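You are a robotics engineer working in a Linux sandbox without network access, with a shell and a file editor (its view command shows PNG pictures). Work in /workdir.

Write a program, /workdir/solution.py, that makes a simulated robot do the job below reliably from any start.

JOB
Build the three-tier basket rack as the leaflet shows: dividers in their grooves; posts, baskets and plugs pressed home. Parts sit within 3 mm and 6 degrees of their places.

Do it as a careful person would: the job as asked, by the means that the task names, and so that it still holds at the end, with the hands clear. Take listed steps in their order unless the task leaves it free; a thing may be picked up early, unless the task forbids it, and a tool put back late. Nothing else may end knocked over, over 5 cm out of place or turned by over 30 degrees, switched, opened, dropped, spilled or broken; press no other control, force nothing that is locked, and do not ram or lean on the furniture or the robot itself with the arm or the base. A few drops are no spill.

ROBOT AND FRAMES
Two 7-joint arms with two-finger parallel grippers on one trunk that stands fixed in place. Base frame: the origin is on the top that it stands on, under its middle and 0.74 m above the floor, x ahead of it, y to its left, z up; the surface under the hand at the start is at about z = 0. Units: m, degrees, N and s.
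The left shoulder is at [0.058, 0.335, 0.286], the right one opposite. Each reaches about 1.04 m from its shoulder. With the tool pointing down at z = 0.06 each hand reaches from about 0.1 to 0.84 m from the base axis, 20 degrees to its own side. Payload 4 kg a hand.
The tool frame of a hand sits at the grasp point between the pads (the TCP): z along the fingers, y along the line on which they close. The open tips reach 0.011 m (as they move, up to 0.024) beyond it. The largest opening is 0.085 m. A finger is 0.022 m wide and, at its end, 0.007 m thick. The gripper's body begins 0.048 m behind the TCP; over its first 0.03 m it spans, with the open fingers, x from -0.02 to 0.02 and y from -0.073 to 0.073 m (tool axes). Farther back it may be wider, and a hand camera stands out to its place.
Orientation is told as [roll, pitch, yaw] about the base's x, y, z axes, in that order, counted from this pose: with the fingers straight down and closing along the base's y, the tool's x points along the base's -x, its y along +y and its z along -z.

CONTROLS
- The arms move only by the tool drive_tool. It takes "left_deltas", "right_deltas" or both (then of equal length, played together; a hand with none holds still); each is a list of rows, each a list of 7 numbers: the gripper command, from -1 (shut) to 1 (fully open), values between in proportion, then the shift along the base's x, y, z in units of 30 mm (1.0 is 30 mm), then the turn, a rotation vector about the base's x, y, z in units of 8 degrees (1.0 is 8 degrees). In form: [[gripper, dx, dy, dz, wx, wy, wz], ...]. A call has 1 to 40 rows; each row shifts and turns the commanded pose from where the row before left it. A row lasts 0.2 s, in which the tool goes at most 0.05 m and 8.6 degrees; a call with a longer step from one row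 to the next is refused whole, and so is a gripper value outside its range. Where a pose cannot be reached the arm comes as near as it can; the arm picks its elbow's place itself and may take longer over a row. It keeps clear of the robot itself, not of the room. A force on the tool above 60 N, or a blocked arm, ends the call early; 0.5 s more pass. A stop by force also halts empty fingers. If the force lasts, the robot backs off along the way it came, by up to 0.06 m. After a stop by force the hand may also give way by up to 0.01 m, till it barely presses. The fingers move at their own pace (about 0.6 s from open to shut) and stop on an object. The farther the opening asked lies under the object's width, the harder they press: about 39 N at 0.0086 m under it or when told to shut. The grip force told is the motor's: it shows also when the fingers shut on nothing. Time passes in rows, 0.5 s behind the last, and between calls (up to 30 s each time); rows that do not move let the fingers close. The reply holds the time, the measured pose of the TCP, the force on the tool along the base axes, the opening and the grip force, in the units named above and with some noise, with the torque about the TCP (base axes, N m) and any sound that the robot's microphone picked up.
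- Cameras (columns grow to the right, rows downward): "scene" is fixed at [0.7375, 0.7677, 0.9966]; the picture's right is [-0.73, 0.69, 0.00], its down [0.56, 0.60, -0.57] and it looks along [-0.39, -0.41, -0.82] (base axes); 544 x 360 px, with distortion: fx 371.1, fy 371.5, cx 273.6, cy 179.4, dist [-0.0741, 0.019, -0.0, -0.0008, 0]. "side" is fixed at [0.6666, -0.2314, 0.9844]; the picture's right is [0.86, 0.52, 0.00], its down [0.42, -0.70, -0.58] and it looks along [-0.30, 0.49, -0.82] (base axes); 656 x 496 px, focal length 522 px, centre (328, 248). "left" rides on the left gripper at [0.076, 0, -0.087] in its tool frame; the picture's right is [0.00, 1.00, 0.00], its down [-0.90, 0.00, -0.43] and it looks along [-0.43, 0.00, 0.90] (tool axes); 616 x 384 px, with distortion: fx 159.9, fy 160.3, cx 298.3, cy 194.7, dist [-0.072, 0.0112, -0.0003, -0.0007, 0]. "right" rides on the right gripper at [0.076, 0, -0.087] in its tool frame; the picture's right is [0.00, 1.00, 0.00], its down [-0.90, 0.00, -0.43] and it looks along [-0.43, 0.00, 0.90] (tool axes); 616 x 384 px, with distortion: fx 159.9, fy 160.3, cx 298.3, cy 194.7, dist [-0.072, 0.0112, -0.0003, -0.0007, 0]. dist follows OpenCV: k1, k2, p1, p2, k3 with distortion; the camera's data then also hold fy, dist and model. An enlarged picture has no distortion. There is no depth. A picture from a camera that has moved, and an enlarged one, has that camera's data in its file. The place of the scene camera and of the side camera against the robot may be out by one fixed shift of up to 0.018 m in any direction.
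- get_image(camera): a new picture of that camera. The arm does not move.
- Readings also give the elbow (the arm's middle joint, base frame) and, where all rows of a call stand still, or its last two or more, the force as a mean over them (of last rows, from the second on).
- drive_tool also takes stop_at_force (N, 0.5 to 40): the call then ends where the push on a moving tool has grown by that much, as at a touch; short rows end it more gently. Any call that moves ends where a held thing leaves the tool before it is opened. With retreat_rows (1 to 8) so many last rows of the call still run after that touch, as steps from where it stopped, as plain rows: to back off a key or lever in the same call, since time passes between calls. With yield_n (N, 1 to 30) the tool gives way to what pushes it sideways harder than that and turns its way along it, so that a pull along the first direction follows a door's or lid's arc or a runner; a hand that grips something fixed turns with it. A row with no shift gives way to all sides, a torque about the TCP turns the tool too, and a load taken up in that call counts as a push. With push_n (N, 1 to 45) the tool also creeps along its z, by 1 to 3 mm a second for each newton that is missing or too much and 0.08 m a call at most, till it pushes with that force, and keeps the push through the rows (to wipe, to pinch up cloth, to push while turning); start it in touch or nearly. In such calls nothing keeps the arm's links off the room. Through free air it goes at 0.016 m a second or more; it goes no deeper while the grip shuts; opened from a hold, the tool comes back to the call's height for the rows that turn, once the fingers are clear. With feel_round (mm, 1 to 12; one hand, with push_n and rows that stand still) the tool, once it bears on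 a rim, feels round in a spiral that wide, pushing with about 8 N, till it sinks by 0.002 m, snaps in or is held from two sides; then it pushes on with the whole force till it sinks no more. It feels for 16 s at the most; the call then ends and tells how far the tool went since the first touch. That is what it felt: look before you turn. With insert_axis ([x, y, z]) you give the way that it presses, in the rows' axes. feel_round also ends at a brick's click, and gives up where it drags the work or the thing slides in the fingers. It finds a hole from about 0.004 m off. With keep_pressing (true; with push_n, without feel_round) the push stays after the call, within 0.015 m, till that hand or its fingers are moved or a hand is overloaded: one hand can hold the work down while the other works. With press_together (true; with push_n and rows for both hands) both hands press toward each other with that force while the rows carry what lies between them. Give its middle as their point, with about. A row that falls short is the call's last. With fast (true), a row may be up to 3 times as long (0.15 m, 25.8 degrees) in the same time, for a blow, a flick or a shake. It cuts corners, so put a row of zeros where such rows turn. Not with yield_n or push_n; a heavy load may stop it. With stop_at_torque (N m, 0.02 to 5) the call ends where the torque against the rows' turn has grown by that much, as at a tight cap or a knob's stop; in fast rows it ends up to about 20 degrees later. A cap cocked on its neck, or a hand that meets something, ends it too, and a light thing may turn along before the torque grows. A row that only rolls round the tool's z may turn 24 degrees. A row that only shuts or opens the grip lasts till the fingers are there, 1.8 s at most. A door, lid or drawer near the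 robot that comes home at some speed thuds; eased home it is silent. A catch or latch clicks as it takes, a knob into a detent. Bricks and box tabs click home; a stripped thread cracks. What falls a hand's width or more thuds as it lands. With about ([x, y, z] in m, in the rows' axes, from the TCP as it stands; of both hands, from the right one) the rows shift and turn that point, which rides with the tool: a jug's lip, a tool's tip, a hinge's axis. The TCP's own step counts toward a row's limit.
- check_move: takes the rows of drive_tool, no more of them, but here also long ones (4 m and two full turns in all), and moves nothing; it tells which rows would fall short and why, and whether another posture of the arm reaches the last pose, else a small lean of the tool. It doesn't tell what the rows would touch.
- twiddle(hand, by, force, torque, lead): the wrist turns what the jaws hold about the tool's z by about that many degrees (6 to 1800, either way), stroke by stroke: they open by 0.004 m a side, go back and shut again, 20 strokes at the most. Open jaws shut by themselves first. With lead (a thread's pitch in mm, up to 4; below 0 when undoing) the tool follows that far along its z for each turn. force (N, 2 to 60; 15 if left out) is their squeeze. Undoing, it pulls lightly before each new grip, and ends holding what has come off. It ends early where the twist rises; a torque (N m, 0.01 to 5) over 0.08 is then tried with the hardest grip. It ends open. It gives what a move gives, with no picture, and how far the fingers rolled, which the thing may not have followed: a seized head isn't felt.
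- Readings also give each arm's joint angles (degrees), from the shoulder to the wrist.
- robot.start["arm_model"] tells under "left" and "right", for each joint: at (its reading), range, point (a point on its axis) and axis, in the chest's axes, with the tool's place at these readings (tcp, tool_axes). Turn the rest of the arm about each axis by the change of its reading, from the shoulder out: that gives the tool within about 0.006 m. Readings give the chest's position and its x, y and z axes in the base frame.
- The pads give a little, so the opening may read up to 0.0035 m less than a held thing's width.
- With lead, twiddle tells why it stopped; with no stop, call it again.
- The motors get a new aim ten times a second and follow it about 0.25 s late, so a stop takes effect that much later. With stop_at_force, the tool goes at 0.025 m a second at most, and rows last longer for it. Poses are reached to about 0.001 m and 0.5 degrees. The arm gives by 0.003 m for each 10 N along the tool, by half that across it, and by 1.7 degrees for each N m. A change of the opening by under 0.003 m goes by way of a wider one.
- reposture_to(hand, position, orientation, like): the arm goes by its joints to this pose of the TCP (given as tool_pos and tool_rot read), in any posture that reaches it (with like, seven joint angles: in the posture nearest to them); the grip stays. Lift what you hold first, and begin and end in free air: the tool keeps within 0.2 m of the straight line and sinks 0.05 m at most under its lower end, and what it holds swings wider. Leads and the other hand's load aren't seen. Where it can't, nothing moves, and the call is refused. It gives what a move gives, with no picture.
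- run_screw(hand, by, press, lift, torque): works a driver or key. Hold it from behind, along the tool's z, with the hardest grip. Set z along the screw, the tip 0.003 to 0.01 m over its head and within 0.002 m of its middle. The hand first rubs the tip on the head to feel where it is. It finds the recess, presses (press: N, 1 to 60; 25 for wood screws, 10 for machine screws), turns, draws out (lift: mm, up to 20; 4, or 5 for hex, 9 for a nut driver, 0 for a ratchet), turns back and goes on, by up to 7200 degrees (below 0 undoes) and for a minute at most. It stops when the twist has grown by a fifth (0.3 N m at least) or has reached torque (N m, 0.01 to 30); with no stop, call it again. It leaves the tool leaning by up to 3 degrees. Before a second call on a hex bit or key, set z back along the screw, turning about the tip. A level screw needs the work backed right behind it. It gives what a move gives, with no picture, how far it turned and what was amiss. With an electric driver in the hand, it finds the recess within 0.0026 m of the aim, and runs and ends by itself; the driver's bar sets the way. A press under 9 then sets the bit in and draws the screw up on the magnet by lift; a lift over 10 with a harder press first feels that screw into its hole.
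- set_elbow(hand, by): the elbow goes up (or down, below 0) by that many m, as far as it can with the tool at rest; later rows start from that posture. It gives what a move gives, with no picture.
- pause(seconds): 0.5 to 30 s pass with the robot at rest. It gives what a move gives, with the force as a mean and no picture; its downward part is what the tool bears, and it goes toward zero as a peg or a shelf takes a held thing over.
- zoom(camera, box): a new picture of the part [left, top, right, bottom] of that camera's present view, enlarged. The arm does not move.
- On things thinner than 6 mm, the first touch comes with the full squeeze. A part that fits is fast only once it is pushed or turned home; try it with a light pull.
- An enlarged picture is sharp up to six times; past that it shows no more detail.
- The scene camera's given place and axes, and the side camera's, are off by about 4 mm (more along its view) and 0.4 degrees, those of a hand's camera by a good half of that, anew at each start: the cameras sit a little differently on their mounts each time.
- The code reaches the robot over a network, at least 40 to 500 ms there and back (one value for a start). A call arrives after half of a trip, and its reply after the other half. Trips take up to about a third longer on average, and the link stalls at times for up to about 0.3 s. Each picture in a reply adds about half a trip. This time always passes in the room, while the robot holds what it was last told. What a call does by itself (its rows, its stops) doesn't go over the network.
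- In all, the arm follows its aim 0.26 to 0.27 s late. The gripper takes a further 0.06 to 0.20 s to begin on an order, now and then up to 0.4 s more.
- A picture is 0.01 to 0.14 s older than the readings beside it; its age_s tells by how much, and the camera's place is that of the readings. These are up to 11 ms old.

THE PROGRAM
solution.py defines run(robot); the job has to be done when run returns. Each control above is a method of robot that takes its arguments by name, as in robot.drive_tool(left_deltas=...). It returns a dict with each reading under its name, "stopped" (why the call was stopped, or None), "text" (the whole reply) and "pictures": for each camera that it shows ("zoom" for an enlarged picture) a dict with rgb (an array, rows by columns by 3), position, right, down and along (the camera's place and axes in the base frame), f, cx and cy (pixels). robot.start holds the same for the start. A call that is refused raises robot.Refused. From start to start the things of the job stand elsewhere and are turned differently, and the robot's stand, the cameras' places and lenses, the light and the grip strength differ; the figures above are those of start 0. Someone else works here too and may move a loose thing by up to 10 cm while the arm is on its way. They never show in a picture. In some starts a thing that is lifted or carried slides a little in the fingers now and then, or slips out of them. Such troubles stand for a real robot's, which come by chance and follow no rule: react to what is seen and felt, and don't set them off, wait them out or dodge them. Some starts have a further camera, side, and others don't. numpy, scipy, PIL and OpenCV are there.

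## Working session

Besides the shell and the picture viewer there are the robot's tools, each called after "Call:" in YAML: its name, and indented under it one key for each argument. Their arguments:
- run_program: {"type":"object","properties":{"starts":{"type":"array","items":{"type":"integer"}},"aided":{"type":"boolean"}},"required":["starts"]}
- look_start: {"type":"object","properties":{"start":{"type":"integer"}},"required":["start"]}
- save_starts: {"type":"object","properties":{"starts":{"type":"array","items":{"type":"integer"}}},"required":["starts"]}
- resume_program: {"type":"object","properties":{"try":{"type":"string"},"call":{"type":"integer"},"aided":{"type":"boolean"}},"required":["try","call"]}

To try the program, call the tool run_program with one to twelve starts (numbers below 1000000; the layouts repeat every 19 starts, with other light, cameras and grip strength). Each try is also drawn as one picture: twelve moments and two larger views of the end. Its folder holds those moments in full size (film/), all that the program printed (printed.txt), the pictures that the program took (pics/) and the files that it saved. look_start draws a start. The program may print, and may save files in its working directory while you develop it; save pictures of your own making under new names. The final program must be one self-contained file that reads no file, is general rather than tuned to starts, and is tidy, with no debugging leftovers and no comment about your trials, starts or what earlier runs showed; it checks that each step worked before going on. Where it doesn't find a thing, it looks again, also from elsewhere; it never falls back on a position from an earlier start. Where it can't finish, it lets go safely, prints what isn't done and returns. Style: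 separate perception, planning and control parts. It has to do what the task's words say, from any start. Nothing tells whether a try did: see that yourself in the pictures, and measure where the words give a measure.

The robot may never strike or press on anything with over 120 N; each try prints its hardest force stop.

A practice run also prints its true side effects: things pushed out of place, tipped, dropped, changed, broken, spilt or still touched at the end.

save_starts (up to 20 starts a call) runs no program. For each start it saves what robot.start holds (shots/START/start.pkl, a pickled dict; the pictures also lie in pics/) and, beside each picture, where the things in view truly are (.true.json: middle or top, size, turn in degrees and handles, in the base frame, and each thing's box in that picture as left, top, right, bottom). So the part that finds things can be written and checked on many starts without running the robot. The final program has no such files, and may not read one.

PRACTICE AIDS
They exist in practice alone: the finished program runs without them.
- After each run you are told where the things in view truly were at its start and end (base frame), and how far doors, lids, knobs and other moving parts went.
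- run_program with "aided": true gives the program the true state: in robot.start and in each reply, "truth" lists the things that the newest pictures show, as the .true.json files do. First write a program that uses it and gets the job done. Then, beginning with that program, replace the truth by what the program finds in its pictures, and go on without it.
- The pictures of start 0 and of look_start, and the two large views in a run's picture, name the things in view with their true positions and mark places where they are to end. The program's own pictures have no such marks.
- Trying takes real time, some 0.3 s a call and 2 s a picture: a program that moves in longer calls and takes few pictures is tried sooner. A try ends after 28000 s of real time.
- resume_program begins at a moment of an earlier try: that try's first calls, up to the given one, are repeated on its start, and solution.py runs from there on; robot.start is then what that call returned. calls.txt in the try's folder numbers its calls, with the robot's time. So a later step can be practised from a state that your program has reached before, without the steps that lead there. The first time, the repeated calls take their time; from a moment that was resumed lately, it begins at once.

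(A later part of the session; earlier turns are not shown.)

```bash
cd /workdir && cat src/30_planning.py
```

```text
# ======================================================================================
# Planning: the arms' kinematics, clearances and routes
# ======================================================================================

class Linkage:
    """One arm's kinematics, for many postures at a time. Joint angles are in rad."""

    def __init__(self, start, hand):
        model = start["arm_model"][hand]
        chest = pose_of(start["chest position"], np.array(start["chest axes"]).T)
        self.zero = np.radians(model["at"])
        self.limits = np.radians(model["range"])
        self.points = transform(chest, model["point"])
        self.axes = unit(np.array(model["axis"]) @ chest[:3, :3].T)
        self.tool = chest @ pose_of(model["tcp"], Rotation.from_matrix(np.array(model["tool_axes"]).T).as_matrix())
        self.shoulder = self.points[1]

    def forward(self, q):
        """The tool's poses, and a point and the axis of each joint."""
        q = np.atleast_2d(q)
        turn, shift = np.tile(np.eye(3), (len(q), 1, 1)), np.zeros((len(q), 3))
        points, axes = np.empty((len(q), 7, 3)), np.empty((len(q), 7, 3))
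        for i in range(7):
            points[:, i], axes[:, i] = turn @ self.points[i] + shift, turn @ self.axes[i]
            cross = np.cross(np.eye(3), self.axes[i])
            angle = (q[:, i] - self.zero[i])[:, None, None]
            turn = turn @ (np.eye(3) + np.sin(angle) * cross + (1 - np.cos(angle)) * (cross @ cross))
            shift = points[:, i] - turn @ self.points[i]
        poses = np.tile(np.eye(4), (len(q), 1, 1))
        poses[:, :3, :3], poses[:, :3, 3] = turn @ self.tool[:3, :3], turn @ self.tool[:3, 3] + shift
        return poses, points, axes

    def _first_guess(self, goals):
        q = np.tile(np.sign(self.zero[3]) * np.radians([0, 15, 0, 95, 0, 70, 0]), (len(goals), 1))
        _, points, _ = self.forward(q[:1])
        ahead = points[0, 5] - self.shoulder
        wrists = goals[:, :3, 3] - 0.31 * goals[:, :3, 2] - self.shoulder
        swing = np.arctan2(wrists[:, 1], wrists[:, 0]) - np.arctan2(ahead[1], ahead[0])
        q[:, 0] = _wrapped(swing * np.sign(self.axes[0, 2]))
        poses, _, axes = self.forward(q)
        have, want = poses[:, :3, 1], goals[:, :3, 1]
        q[:, 6] = np.arctan2((np.cross(have, want) * axes[:, 6]).sum(1), (have * want).sum(1))
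        return q

    def solve(self, goals, near=None):
        """Elbow-up postures for the poses, and how far (rad) each stays inside the joints' limits."""
        goals = np.reshape(goals, (-1, 4, 4))
        q = self._first_guess(goals) if near is None else np.broadcast_to(near, (len(goals), 7)).copy()
        free, open_ = [0, 1, 3, 4, 5, 6], np.arange(len(goals))
        for _ in range(40):
            poses, points, axes = self.forward(q[open_])
            twist = Rotation.from_matrix(goals[open_, :3, :3] @ poses[:, :3, :3].transpose(0, 2, 1)).as_rotvec()
            error = np.hstack([goals[open_, :3, 3] - poses[:, :3, 3], 0.3 * twist])
            jacobian = np.concatenate([np.cross(axes, poses[:, None, :3, 3] - points), 0.3 * axes], 2)[:, free]
            normal = jacobian @ jacobian.transpose(0, 2, 1) + 1e-5 * np.eye(6)
            step = np.linalg.solve(normal, jacobian @ error[..., None])[..., 0]
            step *= np.minimum(1, 0.35 / np.maximum(np.abs(step).max(1, keepdims=True), 1e-9))
            q[np.ix_(open_, free)] += step
            open_ = open_[np.linalg.norm(error, axis=1) > 1e-4]
            if not len(open_):
                break
        if near is None:
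            q = _wrapped(q)
        slack = np.minimum(q - self.limits[:, 0], self.limits[:, 1] - q)
        slack[:, 3] = np.minimum(slack[:, 3], np.abs(q[:, 3]) - np.radians(15))
        slack[:, 5] = np.minimum(slack[:, 5], np.sign(self.zero[3]) * q[:, 5] - np.radians(5))
        slack = slack.min(1)
        slack[open_] = -1.0
        return q, slack


def _wrapped(angles):
    return (angles + np.pi) % (2 * np.pi) - np.pi


CAMERA_PLACE = (0.076, 0, -0.087)


def tip_length(opening):
    """How far the finger tips reach beyond the TCP."""
    return float(np.interp(opening, (0, 0.02, 0.042, 0.064, 0.085), (0.024, 0.024, 0.022, 0.018, 0.011)))


def finger_balls(opening):
    half, tip = opening / 2, tip_length(opening)
    side = [(0.0065, half + 0.0045, tip - 0.004, 0.0045), (0.005, half + 0.007, tip - 0.014, 0.007),
            (0.005, half + 0.007, tip - 0.026, 0.007), (0.005, half + 0.010, tip - 0.036, 0.009)]
    return np.array([(i * x, j * y, z, r) for x, y, z, r in side for i in (-1, 1) for j in (-1, 1)])


def finger_corners(opening):
    """The corners of each finger."""
    half, tip = opening / 2, tip_length(opening)
    profile = [(half, tip), (half + 0.007, tip), (half + 0.014, tip - 0.008), (half, tip - 0.038), (half + 0.020, tip - 0.038)]
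    return [np.array([(x, side * y, z) for x in (-0.011, 0.011) for y, z in profile]) for side in (-1, 1)]


def hand_screens(opening):
    """The corners of what a hand hides in pictures: its fingers, and the links behind them."""
    links = lattice((-0.02, 0.02), np.array([-1, 1]) * (opening / 2 + 0.031), (tip_length(opening) - 0.040, -0.06))
    return [finger + 0.0015 * UP for finger in finger_corners(opening)] + [links]


def palm_balls(opening):
    half, tip, knuckle = opening / 2, tip_length(opening), 0.048 + 0.15 * opening
    side = [(0.006, half + 0.017, tip - 0.049, 0.014), (0.006, (half + 0.017 + knuckle) / 2, tip - 0.070, 0.014),
            (0.006, knuckle, tip - 0.092, 0.015)]
    links = [(i * x, j * y, z, r) for x, y, z, r in side for i in (-1, 1) for j in (-1, 1)]
    body = [(0, -0.016, -0.070, 0.023), (0, 0.016, -0.070, 0.023), (0, 0, -0.098, 0.038), (0, 0, -0.125, 0.042),
            (-0.043, 0, -0.102, 0.024), (0.080, 0, -0.100, 0.027), (0.050, 0, -0.110, 0.020),
            (0.058, -0.028, -0.155, 0.024), (0.058, 0, -0.155, 0.024), (0.058, 0.028, -0.155, 0.024)]
    wrist = [(0, 0, z, 0.046) for z in (-0.16, -0.20, -0.24, -0.28)]
    return np.array(links + body + wrist)


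def arm_balls(points):
    """Balls along the upper arm and the forearm, from the joints' points of many postures."""
    shoulder, elbow, wrist = points[:, 1, None], points[:, 3, None], points[:, 5, None]
    upper = shoulder + np.linspace(0.07, 1, 14)[:, None] * (elbow - shoulder)
    fore = elbow + np.linspace(0.12, 1, 8)[:, None] * (wrist - elbow)
    return np.concatenate([upper, fore], 1), np.r_[[0.050] * 13, 0.062, [0.048] * 7, 0.056]


class Obstacles:
    """Rounded boxes, each a pose with half sizes and a rounding."""

    def __init__(self, boxes):
        self.turns = np.array([pose[:3, :3] for pose, _, _ in boxes])
        self.middles = np.array([pose[:3, 3] for pose, _, _ in boxes])
        self.halves = np.array([half for _, half, _ in boxes], float)
        self.roundings = np.array([rounding for _, _, rounding in boxes], float)

    def clearance(self, centres, radii, most=0.06):
        """The least gap of each set of balls; centres has the shape (sets, balls, 3)."""
        gaps = np.full(len(centres), most)
        reach = np.abs(self.turns) @ self.halves[..., None]
        reach = reach[..., 0] + (self.roundings + radii.max() + most)[:, None]
        close = ((centres.min(1) < (self.middles + reach)[:, None]) & (centres.max(1) > (self.middles - reach)[:, None])).all(2)
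        for i in np.flatnonzero(close.any(1)):
            out = np.abs((centres[close[i]] - self.middles[i]) @ self.turns[i]) - self.halves[i]
            distance = np.linalg.norm(np.maximum(out, 0), axis=2) + np.minimum(out.max(2), 0)
            gaps[close[i]] = np.minimum(gaps[close[i]], (distance - radii).min(1) - self.roundings[i])
        return gaps


def boxes_of(part):
    return [(part.pose @ pose_of(middle), half, rounding) for middle, half, rounding in SOLIDS[part.kind]]


@dataclass
class Load:
    """A held part, its pose in the tool frame, its hold, and how often there was cause to doubt that pose."""
    part: Part
    pose: np.ndarray
    hold: "Hold"
    doubts: int = 0


class Workshop:
    """What is known to stand in the room, and the places where parts stood before they were taken."""

    def __init__(self):
        self.ground = Part("ground", pose_of(BOARD * UP), fitted=True)
        self.parts = [self.ground]
        self.fixtures = [(pose_of((0, 0, 0.5)), (0.01, 0.01, 0.5), 0.05)]
        self.vacant = []

    def add(self, part):
        """Adds a part that stands as it was laid out, with what it stands on."""
        self.parts.append(part)
        if part.colour == "blue":
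            self.parts += [Part("leg", part.pose @ pose_of(socket), fitted=True) for socket in SOCKETS]
            self.fixtures.append((pose_of(part.pose[:3, 3] + LEAFLET_PLACE, turned("y", -25)), LEAFLET_HALF, 0))
        elif part.kind in ("post", "divider"):
            self.parts.append(Part(f"{part.kind} holder", part.pose, fitted=True))

    def missing(self, kind):
        return COUNT[kind] - sum(part.kind == kind for part in self.parts)

    def loose(self, kind, colour=""):
        return [part for part in self.parts if (part.kind, part.colour) == (kind, colour) and not part.fitted]

    def in_turn(self, kind, colour):
        """The loose parts in the order in which to take them: one that was just found, then those by a loose basket."""
        baskets = [part.pose[:3, 3] for part in self.parts if part.kind == "basket" and not part.fitted] or [self.middle]
        return sorted(self.loose(kind, colour), key=lambda part: (
            not (part.examined or part.fallen), np.linalg.norm(baskets - part.pose[:3, 3], axis=1).min()))

    def basket(self, colour):
        return next((part for part in self.parts if part.colour == colour), None)

    @property
    def open_baskets(self):
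        """The baskets that can be looked into: the loose ones, and the uppermost of the rack."""
        baskets = [part for part in self.parts if part.kind == "basket"]
        uppermost = max((part for part in baskets if part.fitted), key=lambda part: part.pose[2, 3])
        return [part for part in baskets if part is uppermost or not part.fitted]

    @property
    def bulky(self):
        """The known parts that could be taken for others, or hide them."""
        return [part for part in self.parts if part.kind in (*COUNT, "leg")]

    @property
    def middle(self):
        return self.basket("blue").pose[:3, 3]

    def is_free(self, place):
        return not any(part.kind in ("post", "divider", "plug", "leg") for part in self.near(place, 0.001))

    def near(self, place, distance):
        """The parts that come within the distance of a place."""
        ball = np.reshape(place, (1, 1, 3))
        return [part for part in self.parts if Obstacles(boxes_of(part)).clearance(ball, np.zeros(1), 0.1)[0] < distance]


@dataclass
class Trip:
    """The terms of a route: the hand's opening and load, the gap to keep, and how far ahead the tool may swing."""
    opening: float
    load: Load
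    margin: float
    farthest: float = np.inf


class Planner:
    """Finds postures and routes for one arm that keep clear of the room and of the other arm."""

    def __init__(self, linkage, workshop):
        self.linkage, self.workshop = linkage, workshop
        self.other_arm, self.shunned = [], []

    def body(self, q, opening):
        """The arm and its hand as obstacles for the other arm."""
        poses, points, _ = self.linkage.forward(q)
        centres, radii = arm_balls(points)
        hand = np.vstack([finger_balls(opening), palm_balls(opening)])
        balls = zip([*centres[0], *transform(poses[0], hand[:, :3])], [*radii + 0.015, *hand[:, 3]])
        return [(pose_of(centre), (0, 0, 0), radius) for centre, radius in balls] + [self._column()]

    def _column(self):
        x, y, z = self.linkage.shoulder
        return pose_of((x, y, z / 2)), (0, 0, z / 2), 0.056

    def _obstacles(self, without, extra=()):
        boxes = [box for part in self.workshop.parts if part not in without for box in boxes_of(part)]
        return Obstacles(boxes + self.workshop.fixtures + self.other_arm + list(extra))

    def clearance(self, q, opening, load=None, touching=(), fingers=True):
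        """The least gap for each posture. The fingers and the load may come near the parts in touching."""
        poses, points, _ = self.linkage.forward(q)
        held = [load.part] if load else []

        def gaps(balls, without):
            centres = balls[:, :3] @ poses[:, :3, :3].transpose(0, 2, 1) + poses[:, None, :3, 3]
            upper, radii = arm_balls(points)
            to_arm = np.linalg.norm(centres[:, :, None] - upper[:, None, :10:2], axis=3) - radii[0]
            return np.minimum(self._obstacles(without, [self._column()]).clearance(centres, balls[:, 3]),
                              (to_arm.min(2) - balls[:, 3]).min(1))

        least = np.minimum(self._obstacles(held).clearance(*arm_balls(points)) + 0.004, gaps(palm_balls(opening), held))
        if fingers:
            least = np.minimum(least, gaps(finger_balls(opening), held + list(touching)))
        if load:
            balls = BALLS[load.part.kind].copy()
            balls[:, :3] = transform(load.pose, balls[:, :3])
            least = np.minimum(least, gaps(balls, held + list(touching)))
        return least

    def has_sight(self, poses, target):
        """For each tool pose, whether no part stands between the hand's camera and the target."""
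        eyes = (poses @ np.r_[CAMERA_PLACE, 1])[:, None, :3]
        beside = [self.workshop.ground] + self.workshop.near(target, 0.012)
        rays = eyes + np.linspace(0, 0.92, 40)[:, None] * (target - eyes)
        return self._obstacles(beside).clearance(rays, np.full(40, 0.008), 0.01) > 0

    def _stations(self, q, sideways):
        """Postures above, beyond and beside the tool's place at q."""
        pose = self.linkage.forward(q)[0][0]
        outward = unit((pose[:3, 3] - self.linkage.shoulder) * (1, 1, 0))
        shifts = [0 * outward, 0.08 * outward, 0.18 * outward, (0.12, 0, 0)] + [by * np.cross(UP, outward) for by in sideways]
        goals = [shifted(pose, rise * UP + shift) for rise in (0, 0.05, 0.11, 0.19, 0.29, 0.40) for shift in shifts
                 if (rise or np.any(shift)) and pose[2, 3] + rise < 0.62]
        postures, slack = self.linkage.solve(np.array(goals), near=q)
        return postures[slack > 0.02]

    def _leg_is_clear(self, a, b, ends, trip):
        share = np.linspace(0, 1, 2 + int(np.degrees(np.abs(b - a)[:6].sum() + np.abs(b - a)[6] / 3) / 2.0))
        postures = a + share[:, None] * (b - a)
        places = self.linkage.forward(postures)[0][:, :3, 3]
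        from_a, from_b = (np.linalg.norm(places - places[i], axis=1) for i in (0, -1))
        needed = np.minimum(trip.margin, np.minimum(ends[0] + 0.1 * from_a, ends[1] + 0.1 * from_b) - 0.002)
        return places[:, 0].max() < trip.farthest and all(
            (self.clearance(postures[some], trip.opening, trip.load) >= needed[some]).all() for some in (slice(None, None, 5), slice(None)))

    def route(self, start, goal, opening, load=None):
        """Postures to pass from start to goal, the goal included, or None. If it can, a load stays over the work."""
        ends = np.array([start, goal])
        trips = [Trip(opening, load, 0.022), Trip(opening, load, 0.012)]
        if load:
            trips.insert(0, Trip(opening, load, 0.022, max(*self.linkage.forward(ends)[0][:, 0, 3] + 0.02, self.workshop.middle[0] + 0.15)))
        if self._leg_is_clear(start, goal, self.clearance(ends, opening, load), trips[0]):
            return [goal]
        for trip, sideways in itertools.product(trips, ((), (-0.2, -0.08, 0.08, 0.2))):
            route = self._search(np.vstack([ends] + [self._stations(q, sideways) for q in ends]), trip)
            if route:
                return route
        return None

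    def _search(self, nodes, trip):
        """The cheapest clear way through the postures, from the first to the second. A load is kept low."""
        gaps, places = self.clearance(nodes, trip.opening, trip.load), self.linkage.forward(nodes)[0][:, :3, 3]
        usable = {1, *np.flatnonzero((gaps > trip.margin) & (places[:, 0] < trip.farthest))}
        steps = np.abs(nodes[:, None] - nodes[None])
        cost = steps.max(2) + 0.15 * steps.sum(2) + 0.3 + (1.5 * places[:, 2] if trip.load else 0)
        queue, settled = [(0.0, 0.0, (0,))], set()
        while queue:
            _, so_far, path = heapq.heappop(queue)
            at = path[-1]
            if at in settled or (at and not self._leg_is_clear(nodes[path[-2]], nodes[at], gaps[[path[-2], at]], trip)):
                continue
            if at == 1:
                return [nodes[i] for i in path[1:]]
            settled.add(at)
            for i in usable - settled:
                heapq.heappush(queue, (so_far + cost[at, i] + (cost[i, 1] if i != 1 else 0), so_far + cost[at, i], path + (i,)))
        return None

    def shun_cost(self, goals):
        """A cost for tool poses close to those with which a step has failed."""
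        costs = np.zeros(len(goals))
        for pose in self.shunned:
            alike = (np.einsum("nij,ij->n", goals[:, :3, :3], pose[:3, :3]) - 1) / 2 > np.cos(np.radians(40))
            costs += 3.0 * (alike & (np.linalg.norm(goals[:, :3, 3] - pose[:3, 3], axis=1) < 0.025))
        return costs

    def rate_approaches(self, goals, retreats, opening, load=None, touching=(), final_opening=None):
        """For tool poses that are reached in a straight line from goal + retreat: the postures at the
        line's start and a margin (m), below 0 where the line is out of reach or not clear."""
        goals = np.asarray(goals)
        retreats = np.broadcast_to(retreats, (len(goals), 3))
        postures, slack = self.linkage.solve(shifted(goals, retreats))
        margin = np.full(len(goals), 0.03)
        q = postures.copy()
        for share in (1.0, 0.0, 0.33, 0.66):
            alive = np.flatnonzero((slack > np.radians(2.5)) & (margin > 0))
            if not len(alive):
                break
            q[alive], here = self.linkage.solve(shifted(goals[alive], share * retreats[alive]), near=postures[alive])
            slack[alive] = np.minimum(slack[alive], here)
            near = [self.workshop.ground, *touching] if share < 1 else ()
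            margin[alive] = np.minimum(margin[alive], self.clearance(q[alive], opening, load, near))
            if final_opening is not None:
                margin[alive] = np.minimum(margin[alive], self.clearance(q[alive], final_opening, None, near))
        return postures, np.minimum(margin, (np.degrees(slack) - 2.5) * 0.002)


@dataclass
class Hold:
    """A way to hold a part: the tool's pose in the part's frame, the opening to come with and the one to expect.
    With some the finger tips first feel for the surface; some serve only to pass the part to the other hand."""
    pose: np.ndarray
    opening: float
    width: float
    cost: float
    feels: bool = False
    passing: bool = False


def by_corner(corner, pitch, width):
    """The tool pose with this pitch at which the fingers' lowest edge lies at the corner."""
    return tool_pose(corner, 0, pitch) @ pose_of((0.011 * np.sign(pitch), 0, -tip_length(width)))


def upright_holds(kind):
    pitches = (0, -10, 10, -18, 18, -25, 25, -32, 32)
    if kind == "post":
        return [Hold(tool_pose((0, 0, -0.021), 0, pitch), 0.031, 0.017, abs(pitch + 6) / 25) for pitch in pitches]
    if kind == "divider":
        return [Hold(tool_pose((0, 0, -0.001), 0, pitch), 0.022, 0.0025, abs(pitch) / 25) for pitch in pitches]
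    if kind == "plug":
        return [Hold(by_corner((0.006 * np.sign(pitch), 0, -0.0108), pitch, 0.020), 0.040, 0.020, abs(pitch) / 12)
                for pitch in pitches[:7]]
    return [Hold(tool_pose((0, 0.0660, -0.010), yaw, pitch), 0.044, 0.0245, abs(pitch) / 12)
            for yaw in (0, 180) for pitch in pitches[:7]]


def fallen_holds(kind):
    """Holds with the finger tips down at the surface. A post can be taken aslant at its top, so that a turn stands
    it up; all others leave the part's top free for the other hand."""
    def aslant(radius, along, slant):
        corner = (radius - 0.0012, 0, along - radius * np.sin(np.radians(2 * slant)))
        return tool_pose(corner, 0, -slant) @ pose_of((0.011 * np.sign(90 - slant), 0, -tip_length(2 * radius)))

    def passing(pose, width, cost=0.0, feels=True):
        return Hold(pose, width + 0.014, width, 2.0 + cost, feels, True)

    if kind == "post":
        holds = [Hold(aslant(POST_RADIUS, -0.018, slant), 0.031, 0.017, abs(slant - 40) / 25, True) for slant in (40, 28, 55)]
        holds += [passing(aslant(POST_RADIUS, along, slant), 0.017, abs(slant - 90) / 40)
                  for along in (-0.066, -0.080) for slant in (90, 65, 115, 140)]
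    elif kind == "plug":
        holds = [passing(aslant(PLUG_RADIUS, -0.026, 90), 0.0132),
                 passing(tool_pose((0, 0, -0.0155 - tip_length(0.013)), 0, 180), 0.0132, feels=False)]
    elif kind == "divider":
        holds = [passing(pose_of((0.043, side * (tip_length(0.036) - 0.001), -0.031), turned("x", 90 * side)), 0.036)
                 for side in (-1, 1)]
    else:
        holds = []
    return holds + [replace(hold, pose=hold.pose @ level_pose((0, 0, 0), 180)) for hold in holds]


HOVER = {"post": 0.072, "divider": 0.060, "plug": 0.050, "basket": 0.065}


def margin_cost(margins):
    return np.where(margins > 0.0015, 4.0 * np.maximum(1 - margins / 0.016, 0) ** 2 + 1.5 * (1 - margins / 0.03) ** 2, np.inf)


def rate_seats(planner, load, seats):
    """Every way to set a load into one of the seats: the part's poses, the postures above them and their costs."""
    kind = load.part.kind
    poses = np.concatenate([seat @ symmetries_of(kind) for seat in seats])
    receivers = [part for part in planner.workshop.parts if part.fitted]
    postures, margins = planner.rate_approaches(poses @ inverse(load.pose), HOVER[kind] * UP, load.hold.width, load, receivers,
                                                load.hold.opening)
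    return poses, postures, margin_cost(margins)


def plan_seat(planner, posture, load, seats):
    """The cheapest way to one of the seats: which seat, the part's pose in it and the posture above it; or None."""
    poses, postures, costs = rate_seats(planner, load, seats)
    costs = costs + 0.4 * np.abs(postures - posture).max(1) + planner.shun_cost(poses @ inverse(load.pose))
    i = np.argmin(costs)
    return (i * len(seats) // len(poses), poses[i], postures[i]) if np.isfinite(costs[i]) else None


@dataclass
class Grasp:
    """How an arm takes a part: the turn that suits the part's frame to the hold, and whence the tool comes."""
    part: Part
    hold: Hold
    turn: np.ndarray
    retreat: np.ndarray
    posture: np.ndarray
    cost: float

    @property
    def pose(self):
        return self.part.pose @ self.turn @ self.hold.pose


def _ways_out(goals, part, offered):
    """Whence the tool comes to each of its poses at a part: from behind it, or from above, in the plane of the pads."""
    if offered:
        return -0.05 * goals[:, :3, 2]
    return HOVER[part.kind] * unit(UP - goals[:, :3, 1] * goals[:, 2, 1, None])


def _spares_surface(goals, part, hold):
    """At which of the tool's poses the fingers reach no lower than the part does."""
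    fingers = np.vstack(finger_corners(hold.opening) + finger_corners(hold.width))
    return (goals[:, 2, :3] @ fingers.T).min(1) + goals[:, 2, 3] > corners_of(part.kind, part.pose)[:, 2].min() - 0.001


def plan_grasp(planner, posture, part, seats, offered=False):
    """The cheapest grasp with which this arm can also set the part into one of the seats, or pass it on; or None.
    An offered part is one that the other hand holds out."""
    touching = [part] + [other for other in planner.workshop.parts if other.kind == f"{part.kind} holder" and not part.fallen]
    best = None
    for hold in upright_holds(part.kind) + (fallen_holds(part.kind) if part.fallen and not offered else []):
        turns = symmetries_of(part.kind)
        turns = turns[offered | _spares_surface(part.pose @ turns @ hold.pose, part, hold)]
        if not len(turns) or (best and best.cost < hold.cost + 1.0):
            continue
        goals = part.pose @ turns @ hold.pose
        retreats = _ways_out(goals, part, offered)
        postures, margins = planner.rate_approaches(shifted(goals, 0.008 * hold.feels * UP), retreats, hold.opening, None, touching)
        costs = (hold.cost + margin_cost(margins) + 0.3 * np.abs(postures - posture).max(1) + planner.shun_cost(goals)
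                 + 2.0 * ~planner.has_sight(shifted(goals, retreats), part.pose[:3, 3]))
        if np.isfinite(costs).any() and not hold.passing:
            _, at_seats, seat_costs = rate_seats(planner, Load(part, inverse(hold.pose), hold), seats)
            costs += (seat_costs + 0.4 * np.abs(postures[:, None] - at_seats).max(2)).min(1)
        i = np.argmin(costs)
        if costs[i] < (best.cost if best else np.inf):
            best = Grasp(part, hold, turns[i], retreats[i], postures[i], costs[i])
    return best


MEETING_PLACES = ((0.40, 0.0, 0.30), (0.42, 0.12, 0.27), (0.40, -0.10, 0.30))


def plan_offer(giver, taker, giver_posture, taker_posture, load, seats):
    """A tool pose and posture in which one hand holds out its load so that the other can take it to a seat; or None."""
    kind = load.part.kind
    poses = np.array([pose_of(place, turn) for place in MEETING_PLACES for turn in Rotation.random(700, random_state=0).as_matrix()])
    gives = poses @ inverse(load.pose)
    postures, slack = giver.linkage.solve(gives)
    good = np.flatnonzero(slack > 0.15)
    good = good[giver.clearance(postures[good], load.hold.opening, load) > 0.025]
    takes = poses[good, None] @ symmetries_of(kind)[::1 if kind == "divider" else 6] @ upright_holds(kind)[0].pose
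    ease = taker.linkage.solve(takes)[1].reshape(takes.shape[:2]).max(1)
    facing = (gives[good] - takes[:, 0])[:, :3, 2] @ unit(taker.linkage.shoulder - giver.linkage.shoulder)
    merits = np.minimum(np.minimum(slack[good], ease), 0.5) + 0.2 * facing - taker.shun_cost(takes[:, 0])
    for i in good[np.argsort(-merits)[:12]]:
        taker.other_arm = giver.body(postures[i], load.hold.opening)
        if (plan_grasp(taker, taker_posture, replace(load.part, pose=poses[i]), seats, True)
                and giver.route(giver_posture, postures[i], load.hold.width, load)):
            return gives[i], postures[i]
    return None


def plan_press(planner, posture, place, retreat, touching):
    """The cheapest way to bring a shut finger's tip down on a place: cost, tool pose and posture above it; or None."""
    options = lattice(range(0, 360, 30), (0, -12, 12, -24, 24))
    goals = np.array([level_pose(place, yaw) @ by_corner((0, 0.0035, 0), pitch, 0) for yaw, pitch in options])
    postures, margins = planner.rate_approaches(goals, retreat, 0.0, None, touching)
    costs = np.abs(options[:, 1]) / 24 + margin_cost(margins) + 0.5 * np.abs(postures - posture).max(1)
    i = np.argmin(costs)
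    return (costs[i], goals[i], postures[i]) if np.isfinite(costs[i]) else None


def search_pattern(kind, seat, doubts):
    """Level offsets at which to feel for a seat: the aim itself and, the more it is in doubt, rings round it."""
    if kind == "divider":
        return [across * seat[:3, 1] for across in (0, 0.002, -0.002, 0.004, -0.004)[:1 + 2 * doubts]]
    rings = [(0, 0)] + [(1, angle) for angle in (0, 180, 60, 240, 120, 300)] + [(1.75, angle) for angle in range(30, 360, 60)]
    step = 0.0025 if kind == "basket" else 0.0032
    return [turned("z", angle) @ (radius * step, 0, 0) for radius, angle in rings[:1 + 6 * doubts]]


def plan_look(planner, posture, lens, target, distance, slant, bearing, opening, load=None, wrist=None):
    """A clear tool pose and posture from which the camera has the target ahead of the fingers, or None.

    The camera stands about so far from the target, slant degrees off the vertical, toward the bearing
    (degrees from +x; None leaves it free). wrist is the angle wished for the last joint."""
    options = []
    for yaw, extra, more, off in itertools.product(range(0, 360, 20), (0, 0.05, 0.11), (0, 14, 28), (0, 17)):
        tool = tool_pose((0, 0, 0), yaw, 25 - off - slant - more)
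        sight = tool[:3, :3] @ turned("y", off) @ lens[:3, 2]
        aside = 0 if bearing is None else abs((yaw - bearing) % 360 - 180)
        options.append((shifted(tool, target - (distance + extra) * sight - tool[:3, :3] @ lens[:3, 3]),
                        extra / 0.06 + more / 14 + aside / 20 + abs(25 - off - slant - more) / 60 + 1.5 * (off == 0)))
    poses, costs = map(np.array, zip(*[option for option in options if option[1] < 7]))
    postures, slack = planner.linkage.solve(poses)
    costs = costs + 0.5 * np.abs(postures - posture).max(1) + np.where(slack > 0.06, 0, np.inf)
    costs += 3.0 * ~planner.has_sight(poses, target)
    if wrist is not None:
        costs += np.abs(np.degrees(postures[:, 6]) - wrist) / 20
    for batch in np.array_split(np.argsort(costs), 12):
        good = batch[(planner.clearance(postures[batch], opening, load) > 0.028) & np.isfinite(costs[batch])]
        if len(good):
            return poses[good[0]], postures[good[0]]
    return None
```

```bash
cd /workdir && cat src/40_control.py src/50_scout.py
```

```text
# ======================================================================================
# Control: the arms' moves, with what they felt and heard
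# ======================================================================================

class Link:
    """Calls the robot, keeps its latest readings and counts the snaps that it heard."""

    def __init__(self, robot):
        self.robot, self.readings = robot, dict(robot.start)
        self.snaps, self.checks = 0, []

    def call(self, control, **arguments):
        try:
            reply = getattr(self.robot, control)(**arguments)
        except self.robot.Refused as refusal:
            raise Trouble(f"{control} was refused: {refusal}") from refusal
        self.readings.update(reply)
        self.snaps += sum(line.count("snap") for line in reply["text"].splitlines() if "heard" in line)
        for check in self.checks:
            check()
        return reply


class Arm:
    """One arm with its gripper."""

    SHIFT_UNIT, TURN_UNIT = 0.030, 8.0
    OPENINGS, COMMANDS = (0, 0.013, 0.021, 0.030, 0.042, 0.064, 0.085), (-1, -0.7, -0.5, -0.3, 0, 0.5, 1)

    def __init__(self, link, hand, workshop):
        self.link, self.hand = link, hand
        self.linkage = Linkage(link.readings, hand)
        self.planner = Planner(self.linkage, workshop)
        self.command = 1.0
        self.load = None
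        link.checks.append(self._check_load)

    def _reading(self, name):
        return np.array(self.link.readings[f"{self.hand}_{name}"], float)

    @property
    def pose(self):
        roll, pitch, yaw = self._reading("tool_rot")
        return tool_pose(self._reading("tool_pos"), yaw, pitch, roll)

    @property
    def posture(self):
        return np.radians(self._reading("joint angles"))

    @property
    def opening(self):
        return float(self._reading("grip_width"))

    @property
    def force(self):
        return self._reading("contact_force")

    @property
    def load_pose(self):
        return self.pose @ self.load.pose

    def _check_load(self):
        """Keeps a held part's pose up to date, and notices when it is gone."""
        if self.load:
            part, before = self.load.part, self.load.part.pose[:3, 3]
            part.pose = self.load_pose
            if self.opening < 0.4 * self.load.hold.width:
                self.load = None
                raise Lost(part, "slipped from the fingers", (before + 2 * part.pose[:3, 3]) / 3)

    def correct_load(self, pose):
        self.load.pose, self.load.part.pose = inverse(self.pose) @ pose, pose

    def hide_in(self, view):
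        for screen in hand_screens(self.opening):
            view.hide(transform(self.pose, screen))

    def _drive(self, steps, **options):
        rows = [[self.command, *map(float, step[:3] / self.SHIFT_UNIT), *map(float, step[3:] / self.TURN_UNIT)]
                for step in np.asarray(steps, float)]
        return self.link.call("drive_tool", **{f"{self.hand}_deltas": rows}, **options)

    def set_opening(self, opening):
        command = float(np.interp(opening, self.OPENINGS, self.COMMANDS))
        if command != self.command:
            self.command = command
            self._drive(np.zeros((1, 6)))

    def _reposture(self, pose, posture):
        angles = Rotation.from_matrix(pose[:3, :3] @ FINGERS_DOWN).as_euler("xyz", degrees=True)
        reply = self.link.call("reposture_to", hand=self.hand, position=pose[:3, 3].tolist(),
                               orientation=angles.tolist(), like=np.degrees(posture).tolist())
        if reply["stopped"]:
            self.hold_still()
            raise Trouble(f"the {self.hand} arm was stopped: {reply['stopped']}")

    def _posture_for(self, pose):
        (posture,), (slack,) = self.linkage.solve(pose, near=self.posture)
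        if slack <= 0:
            raise Trouble(f"a pose is out of the {self.hand} arm's reach")
        return posture

    def move_to(self, pose, within=0.001):
        """Goes to a pose close by, and again if it ends farther off than wished."""
        for _ in range(3):
            self._reposture(pose, self._posture_for(pose))
            if np.linalg.norm((self.pose - pose)[:2, 3]) < within:
                break

    def travel(self, pose, posture=None):
        """Goes to the pose by a clear route."""
        here, posture = self.posture, self._posture_for(pose) if posture is None else posture
        route = self.planner.route(here, posture, self.opening, self.load)
        if route is None:
            raise Trouble(f"the {self.hand} arm has no clear route")
        stops = []
        for station in route:
            pieces = 1 + int(np.degrees(np.abs(station - here)[:6].max()) / 55)
            stops += [here + (station - here) * (i + 1) / pieces for i in range(pieces)]
            here = station
        for stop in stops[:-1]:
            self._reposture(self.linkage.forward(stop)[0][0], stop)
        self._reposture(pose, posture)

    def glide(self, shift, step=0.010, **options):
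        """Moves the tool in a straight line; tells whether it was stopped."""
        rows = int(np.clip(np.ceil(np.linalg.norm(shift) / step), 1, 40))
        return bool(self._drive(np.tile(np.r_[shift, 0, 0, 0] / rows, (rows, 1)), **options)["stopped"])

    def probe(self, shift, force):
        """Moves slowly in a straight line until the push has grown by the force; tells whether it did."""
        return self.glide(shift, 0.004, stop_at_force=force)

    def push_down(self, force):
        self._drive(np.zeros((6, 6)), push_n=force, insert_axis=[0.0, 0.0, -1.0])

    def hold_still(self):
        """Lets a moment pass, in which fingers that have lost their part shut."""
        self._drive(np.zeros((3, 6)))


class Camera:
    """A hand's camera. It takes enlarged pictures, which have no distortion."""

    def __init__(self, link, arm):
        self.link, self.arm = link, arm
        picture = link.readings["pictures"][arm.hand]
        self.mount = np.zeros(6)
        self.whole = View(picture, self.mount)
        self.distortion = picture.get("dist", (0, 0))[:2]
        self.lens = inverse(arm.pose) @ self.whole.told

    def view(self, points, least=1.6):
        """A picture, enlarged at least so many times, of the part of the view that holds the points."""
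        local = transform(inverse(nudged(self.arm.pose @ self.lens, self.mount)), points)
        rays = np.clip(local[:, :2] / np.maximum(local[:, 2:], 0.01), -1.4, 1.4)
        square = (rays ** 2).sum(1, keepdims=True)
        pixels = rays * (1 + self.distortion[0] * square + self.distortion[1] * square ** 2) * self.whole.focal + self.whole.centre
        size = self.whole.size * np.clip((np.ptp(pixels, axis=0) / self.whole.size).max(), 1 / 6, 1 / least)
        corner = np.clip((pixels.min(0) + pixels.max(0) - size) / 2, 0, self.whole.size - size)
        reply = self.link.call("zoom", camera=self.arm.hand, box=[int(side) for side in (*corner, *(corner + size))])
        view = View(reply["pictures"]["zoom"], self.mount)
        self.arm.hide_in(view)
        return view


class Station:
    """Both arms. One works at a time, while the other waits out of its way."""

    PARKED = {"left": tool_pose((0.37, 0.68, 0.36), -140), "right": tool_pose((0.33, -0.33, 0.38), -140)}

    def __init__(self, robot, workshop):
        self.link = Link(robot)
        self.arms = {hand: Arm(self.link, hand, workshop) for hand in HANDS}
        self.cameras = {hand: Camera(self.link, self.arms[hand]) for hand in HANDS}
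        self.parked = {hand: self.arms[hand].linkage.solve(self.PARKED[hand])[0][0] for hand in HANDS}

    def other(self, hand):
        return self.arms[HANDS[1 - HANDS.index(hand)]]

    def mind(self, hand, as_parked=False):
        """Gives the arm, with its planner told where the other one is, or will be."""
        other = self.other(hand)
        self.arms[hand].planner.other_arm = other.planner.body(
            self.parked[other.hand] if as_parked else other.posture, other.opening)
        return self.arms[hand]

    def is_parked(self, hand):
        return bool(gap_between(self.arms[hand].pose, self.PARKED[hand]) < 0.02)

    def park(self, hand):
        if not self.is_parked(hand):
            self.mind(hand).travel(self.PARKED[hand], self.parked[hand])

    def use(self, hand):
        self.park(self.other(hand).hand)
        return self.mind(hand)

    def look(self, hand, points, distance, slant=15, bearing=None, wrist=None, least=1.6):
        """Moves the hand's camera to face the points, and takes their picture; None where it can't."""
        arm, camera = self.mind(hand), self.cameras[hand]
        plan = plan_look(arm.planner, arm.posture, camera.lens, np.mean(points, 0), distance, slant, bearing,
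                         arm.opening, arm.load, wrist)
        if plan is None or arm.planner.route(arm.posture, plan[1], arm.opening, arm.load) is None:
            return None
        arm.travel(*plan)
        return camera.view(points, least)


# ======================================================================================
# Looking: where the cameras go, and what is made of their pictures
# ======================================================================================

def area_corners(area, height=BOARD):
    return lattice(area[::2], area[1::2], (height,))


def area_around(place, reach):
    return np.r_[place[:2] - reach, place[:2] + reach]


def area_of(points):
    return np.r_[points[:, :2].min(0), points[:, :2].max(0)]


class Scout:
    """Points the cameras, and keeps the workshop up to date with what they see."""

    AREA = (0.08, -0.29, 0.54, 0.79)
    GROUND_TOPS = (BOARD + BASKET_HEIGHT, TABLE + BASKET_HEIGHT)

    def __init__(self, station, workshop):
        self.station, self.workshop = station, workshop

    def _look(self, points, distance, slant, bearing=None, least=2.0):
        """A picture of the points by the handier camera, or else by the other; None where neither can."""
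        leftness = np.mean(points, 0)[1] - 0.22 + 0.12 * (self.station.is_parked("right") - self.station.is_parked("left"))
        for hand in HANDS[::1 if leftness > 0 else -1]:
            self.station.use(hand)
            view = self.station.look(hand, points, distance, slant, bearing, least=least)
            if view:
                return view
        return None

    def _sweep(self, bearing):
        """Pictures of the work area strip by strip, each with the area that it shows."""
        x0, y0, x1, y1 = self.AREA
        for low, high in itertools.pairwise(np.linspace(y0, y1, 5)):
            view = self._look(area_corners((x0, low, x1, high)), 0.42, 25, bearing)
            if view:
                yield view, (x0, max(y0, low - 0.14), x1, min(y1, high + 0.14))

    # --- The kit as it is laid out ---

    def survey(self):
        """Finds the kit. Until it is known, the arms keep above its tallest part."""
        workshop = self.workshop
        workshop.ground.pose = pose_of((BOARD + POST_LENGTH) * UP)
        fits = {"post": [], "divider": [], "plug": []}
        for bearings in ((35, -35), (0,), (75, -75)):
            shots = [shot for bearing in bearings for shot in self._sweep(bearing)]
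            for colour in ("blue", "pink", "yellow"):
                if not workshop.basket(colour):
                    self._note_basket(colour, [view for view, _ in shots])
            for kind in filter(workshop.missing, fits):
                stances = standing(kind, BOARD) + (standing(kind, TABLE) if kind == "plug" else [])
                fits[kind] += [fit for view, area in shots for fit in search(view, kind, stances, area, workshop.bulky)]
                self._note(kind, fits[kind])
            if not any(map(workshop.missing, ("basket", "post", "divider"))):
                break
        workshop.ground.pose = pose_of(BOARD * UP)
        if not workshop.basket("blue"):
            raise Hopeless("the blue basket is not to be seen")

    def _note_basket(self, colour, views):
        pose = find_basket(views, colour, (BLUE_TOP,) if colour == "blue" else self.GROUND_TOPS)
        if pose is not None:
            self.workshop.add(Part("basket", self._calibrate(pose) if colour == "blue" else pose, colour, colour == "blue"))

    def _note(self, kind, fits):
        """Adds the parts that several pictures show at one place, as far as such parts are still missing."""
        for pose in agreed_on(kind, fits):
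            if self.workshop.missing(kind) and self.workshop.is_free(middle_of(kind, pose)):
                self.workshop.add(Part(kind, pose))

    def _calibrate(self, pose):
        """Corrects the cameras' mounts by the blue basket, which stands at about the pose; gives its exact pose."""
        sightings = []
        for hand in HANDS:
            self.station.use(hand)
            for wrist, distance, slant in ((-100, 0.20, 10), (-30, 0.27, 45), (35, 0.32, 8), (100, 0.22, 30)):
                view = self.station.look(hand, transform(pose, BASKET_HULL), distance, slant, wrist=wrist)
                sightings.append(view and sight_basket(view, "blue", pose, FREE))
        sightings = [sighting for sighting in sightings if sighting and gap_between(sighting.pose, pose) < 0.012]
        if len(sightings) < 4:
            raise Hopeless("the blue basket is not seen well enough to set the cameras by it")
        return calibrate(sightings, [self.station.cameras[hand].mount for hand in HANDS], BLUE_TOP)

    # --- A part that was moved or has fallen ---

    def _shots(self, place):
        """Pictures from all sides of a place, if one is given, and then of the whole work area. Each comes with
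        the area that it shows and with the basket that it looks into, if any."""
        def into(baskets, bearing):
            for basket in baskets:
                rim = transform(basket.pose, SOCKETS)
                yield self._look(rim, 0.27, 15, bearing, 1.6), area_of(rim), basket

        baskets = self.workshop.open_baskets
        for bearing in (40, -50, 130, -140) if place is not None else ():
            area = area_around(place, 0.16)
            yield self._look(area_corners(area), 0.34, 20, bearing), area, None
            yield from into([basket for basket in baskets if np.hypot(*(basket.pose[:2, 3] - place[:2])) < 0.22], bearing)
        for bearing in (35, -35, 90, -90):
            yield from ((view, area, None) for view, area in self._sweep(bearing))
            yield from into(baskets, bearing)

    def _candidates(self, kind, view, area, basket):
        """The poses at which a picture seems to show a part that is not yet known, the likeliest first."""
        if basket:
            floor = basket.pose[2, 3] + FLOOR_LEVEL
            stances = standing(kind, floor) + lying(kind, floor + 0.15 * HEIGHT[kind])
            known = [part for part in self.workshop.bulky if part.kind not in ("basket", "leg")]
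        else:
            stances, known = standing(kind, BOARD) + standing(kind, TABLE) + lying(kind, BOARD), self.workshop.bulky
        return [fit.pose for fit in search(view, kind, stances, area, known)[:2] if fit.support > 0.36]

    def _examine(self, kind, pose, view):
        """The exact pose of a part that a picture seems to show, from close pictures of it; None if it is not there."""
        facing = bearing_of(pose[:3, 0 if kind == "divider" else 2]) + 90
        looks = [self._look(corners_of(kind, pose, 0.025), 0.21, 28, facing + turn, 1.6) for turn in (0, 90, 180)]
        views = [view, *filter(None, looks)]
        fit = pin_down(views, kind, pose)
        return settled(kind, fit.pose) if len(views) > 1 and fit.support > 0.4 and looks_right_in(views, kind, fit.pose) else None

    def _poses_seen(self, kind, colour, place, seats):
        """The exact poses at which a missing part is seen, as the search goes on: above its seats first."""
        for seat in seats:
            if kind != "basket" and place is not None and np.hypot(*(seat[:2, 3] - place[:2])) < 0.03:
                yield self.inspect(kind, colour, seat)
        tried = []
        for view, area, basket in self._shots(place):
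            if view and kind == "basket":
                yield find_basket([view], colour, (*self.GROUND_TOPS, *(seat[2, 3] for seat in seats)))
            elif view:
                for pose in self._candidates(kind, view, area, basket):
                    if sum(np.linalg.norm(middle_of(kind, pose) - other) < 0.025 for other in tried) < 2:
                        tried.append(middle_of(kind, pose))
                        yield self._examine(kind, pose, view)

    def find(self, kind, colour, place, seats):
        """Looks for a missing part, first round the place where it last was; gives it, or None."""
        for pose in self._poses_seen(kind, colour, place, seats):
            if pose is not None and self.workshop.is_free(middle_of(kind, pose)):
                self.workshop.parts.append(Part(kind, pose, colour, examined=True))
                return self.workshop.parts[-1]
        return None

    # --- Measuring and checking ---

    def confirm(self, hand, part):
        """Whether the hand's camera sees a loose part stand about where it was; if so, its pose is brought up to date."""
        camera, kind = self.station.cameras[hand], part.kind
        if lean_of(part.pose) > 2:
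            return False
        if kind == "basket":
            view = camera.view(corners_of(kind, part.pose, 0.012), 1.3)
            sighting = sight_basket(view, part.colour, part.pose, FREE, 40)
            if not (sighting and rim_agrees(view, part.colour, sighting.pose)):
                return False
            pose = at_rest(sighting.pose, self.GROUND_TOPS)
        else:
            view = camera.view(corners_of(kind, part.pose, 0.02))
            fits = search(view, kind, standing(kind, BOARD) + standing(kind, TABLE), area_around(part.pose[:3, 3], 0.015), tries=8)
            if not (fits and fits[0].support > 0.48):
                return False
            pose = fits[0].pose
        part.pose = turned_like(kind, pose, part.pose)
        return True

    def measure_basket(self, basket, view):
        """Brings the place of a basket of the rack up to date, if the picture shows its floor."""
        sighting = sight_basket(view, basket.colour, basket.pose)
        if sighting and gap_between(sighting.pose, basket.pose) < 0.008:
            basket.pose = sighting.pose

    def measure_posts(self, basket):
        """Where the next basket has to go, in this one's frame, to meet the tops of the posts."""
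        places = [pose_of(socket + (POST_LENGTH - SPIGOT) * UP) for socket in SOCKETS]
        view = self._look(np.vstack([corners_of("post", basket.pose @ place, 0.008) for place in places]), 0.29, 0, least=1.5)
        if view is None:
            return pose_of(TIER * UP)
        self.measure_basket(basket, view)
        tops = []
        for place in places:
            guess = basket.pose @ place
            fit = Matcher([view], "post", guess, (0.001, 0.001, 0.0003, 0.012, 0.012, 0), guess @ pose_of(-POST_LENGTH * UP)).best()
            tops.append((fit.pose if fit.support > 0.4 else guess)[:3, 3])
        return fit_on_points(pose_of(TIER * UP), SOCKETS, transform(inverse(basket.pose), tops))

    def _side_view(self, arm, points):
        """A picture of what an arm holds, taken by the other hand's camera from the side of a finger; or None."""
        other = self.station.other(arm.hand)
        side = arm.pose[:3, 1] * np.sign(arm.pose[:3, 1] @ (other.linkage.shoulder - arm.pose[:3, 3]))
        view = self.station.look(other.hand, points, 0.30, 55, bearing_of(side))
        self.station.mind(arm.hand)
        if view:
            arm.hide_in(view)
        return view

    def measure_load(self, arm):
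        """Finds how a held part sits in the fingers. Where that is in doubt, the other hand's camera looks as well."""
        load, camera = arm.load, self.station.cameras[arm.hand]
        kind, guess = load.part.kind, arm.load_pose
        if kind == "basket":
            sighting = sight_basket(camera.view(transform(guess, HOLES)), load.part.colour, guess, FREE)
            if sighting:
                arm.correct_load(sighting.pose)
            return
        corners = corners_of(kind, guess, 0.012)
        views = [(kind != "divider" or load.hold.passing) and camera.view(corners), load.doubts and self._side_view(arm, corners)]
        views = list(filter(None, views))
        if views:
            fit = Matcher(views, kind, guess, (0.003, 0.0005, 0.003, 0.004, 0.06, 0.004), arm.pose @ pose_of(0.012 * UP)).best()
            if fit.support > 0.4 and (load.doubts or max(misplacement(kind, fit.pose, guess)) > 0.0025):
                arm.correct_load(fit.pose)

    def inspect(self, kind, colour, seat):
        """The pose of a part that should be in its seat, as pictures show it; None if it is not about there."""
        if kind == "basket":
            for bearing in (None, 90, -90):
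                view = self._look(transform(seat, SOCKETS), 0.22, 10, bearing, 1.6)
                sighting = view and sight_basket(view, colour, seat, FREE, 40)
                if sighting:
                    return sighting.pose
            return None
        view = self._look(corners_of(kind, seat, 0.02), 0.22, 30, yaw_of(seat) + 90 if kind == "divider" else None)
        if view is None:
            return None
        fit = Matcher([view], kind, seat, (0.002, 0.002, 0.002, 0.04, 0.04, 0.03 * (kind == "divider"))).best()
        if fit.support > 0.3 and is_home(kind, fit.pose, seat) and looks_right_in([view], kind, fit.pose):
            return fit.pose
        return self._examine(kind, seat, view)
```

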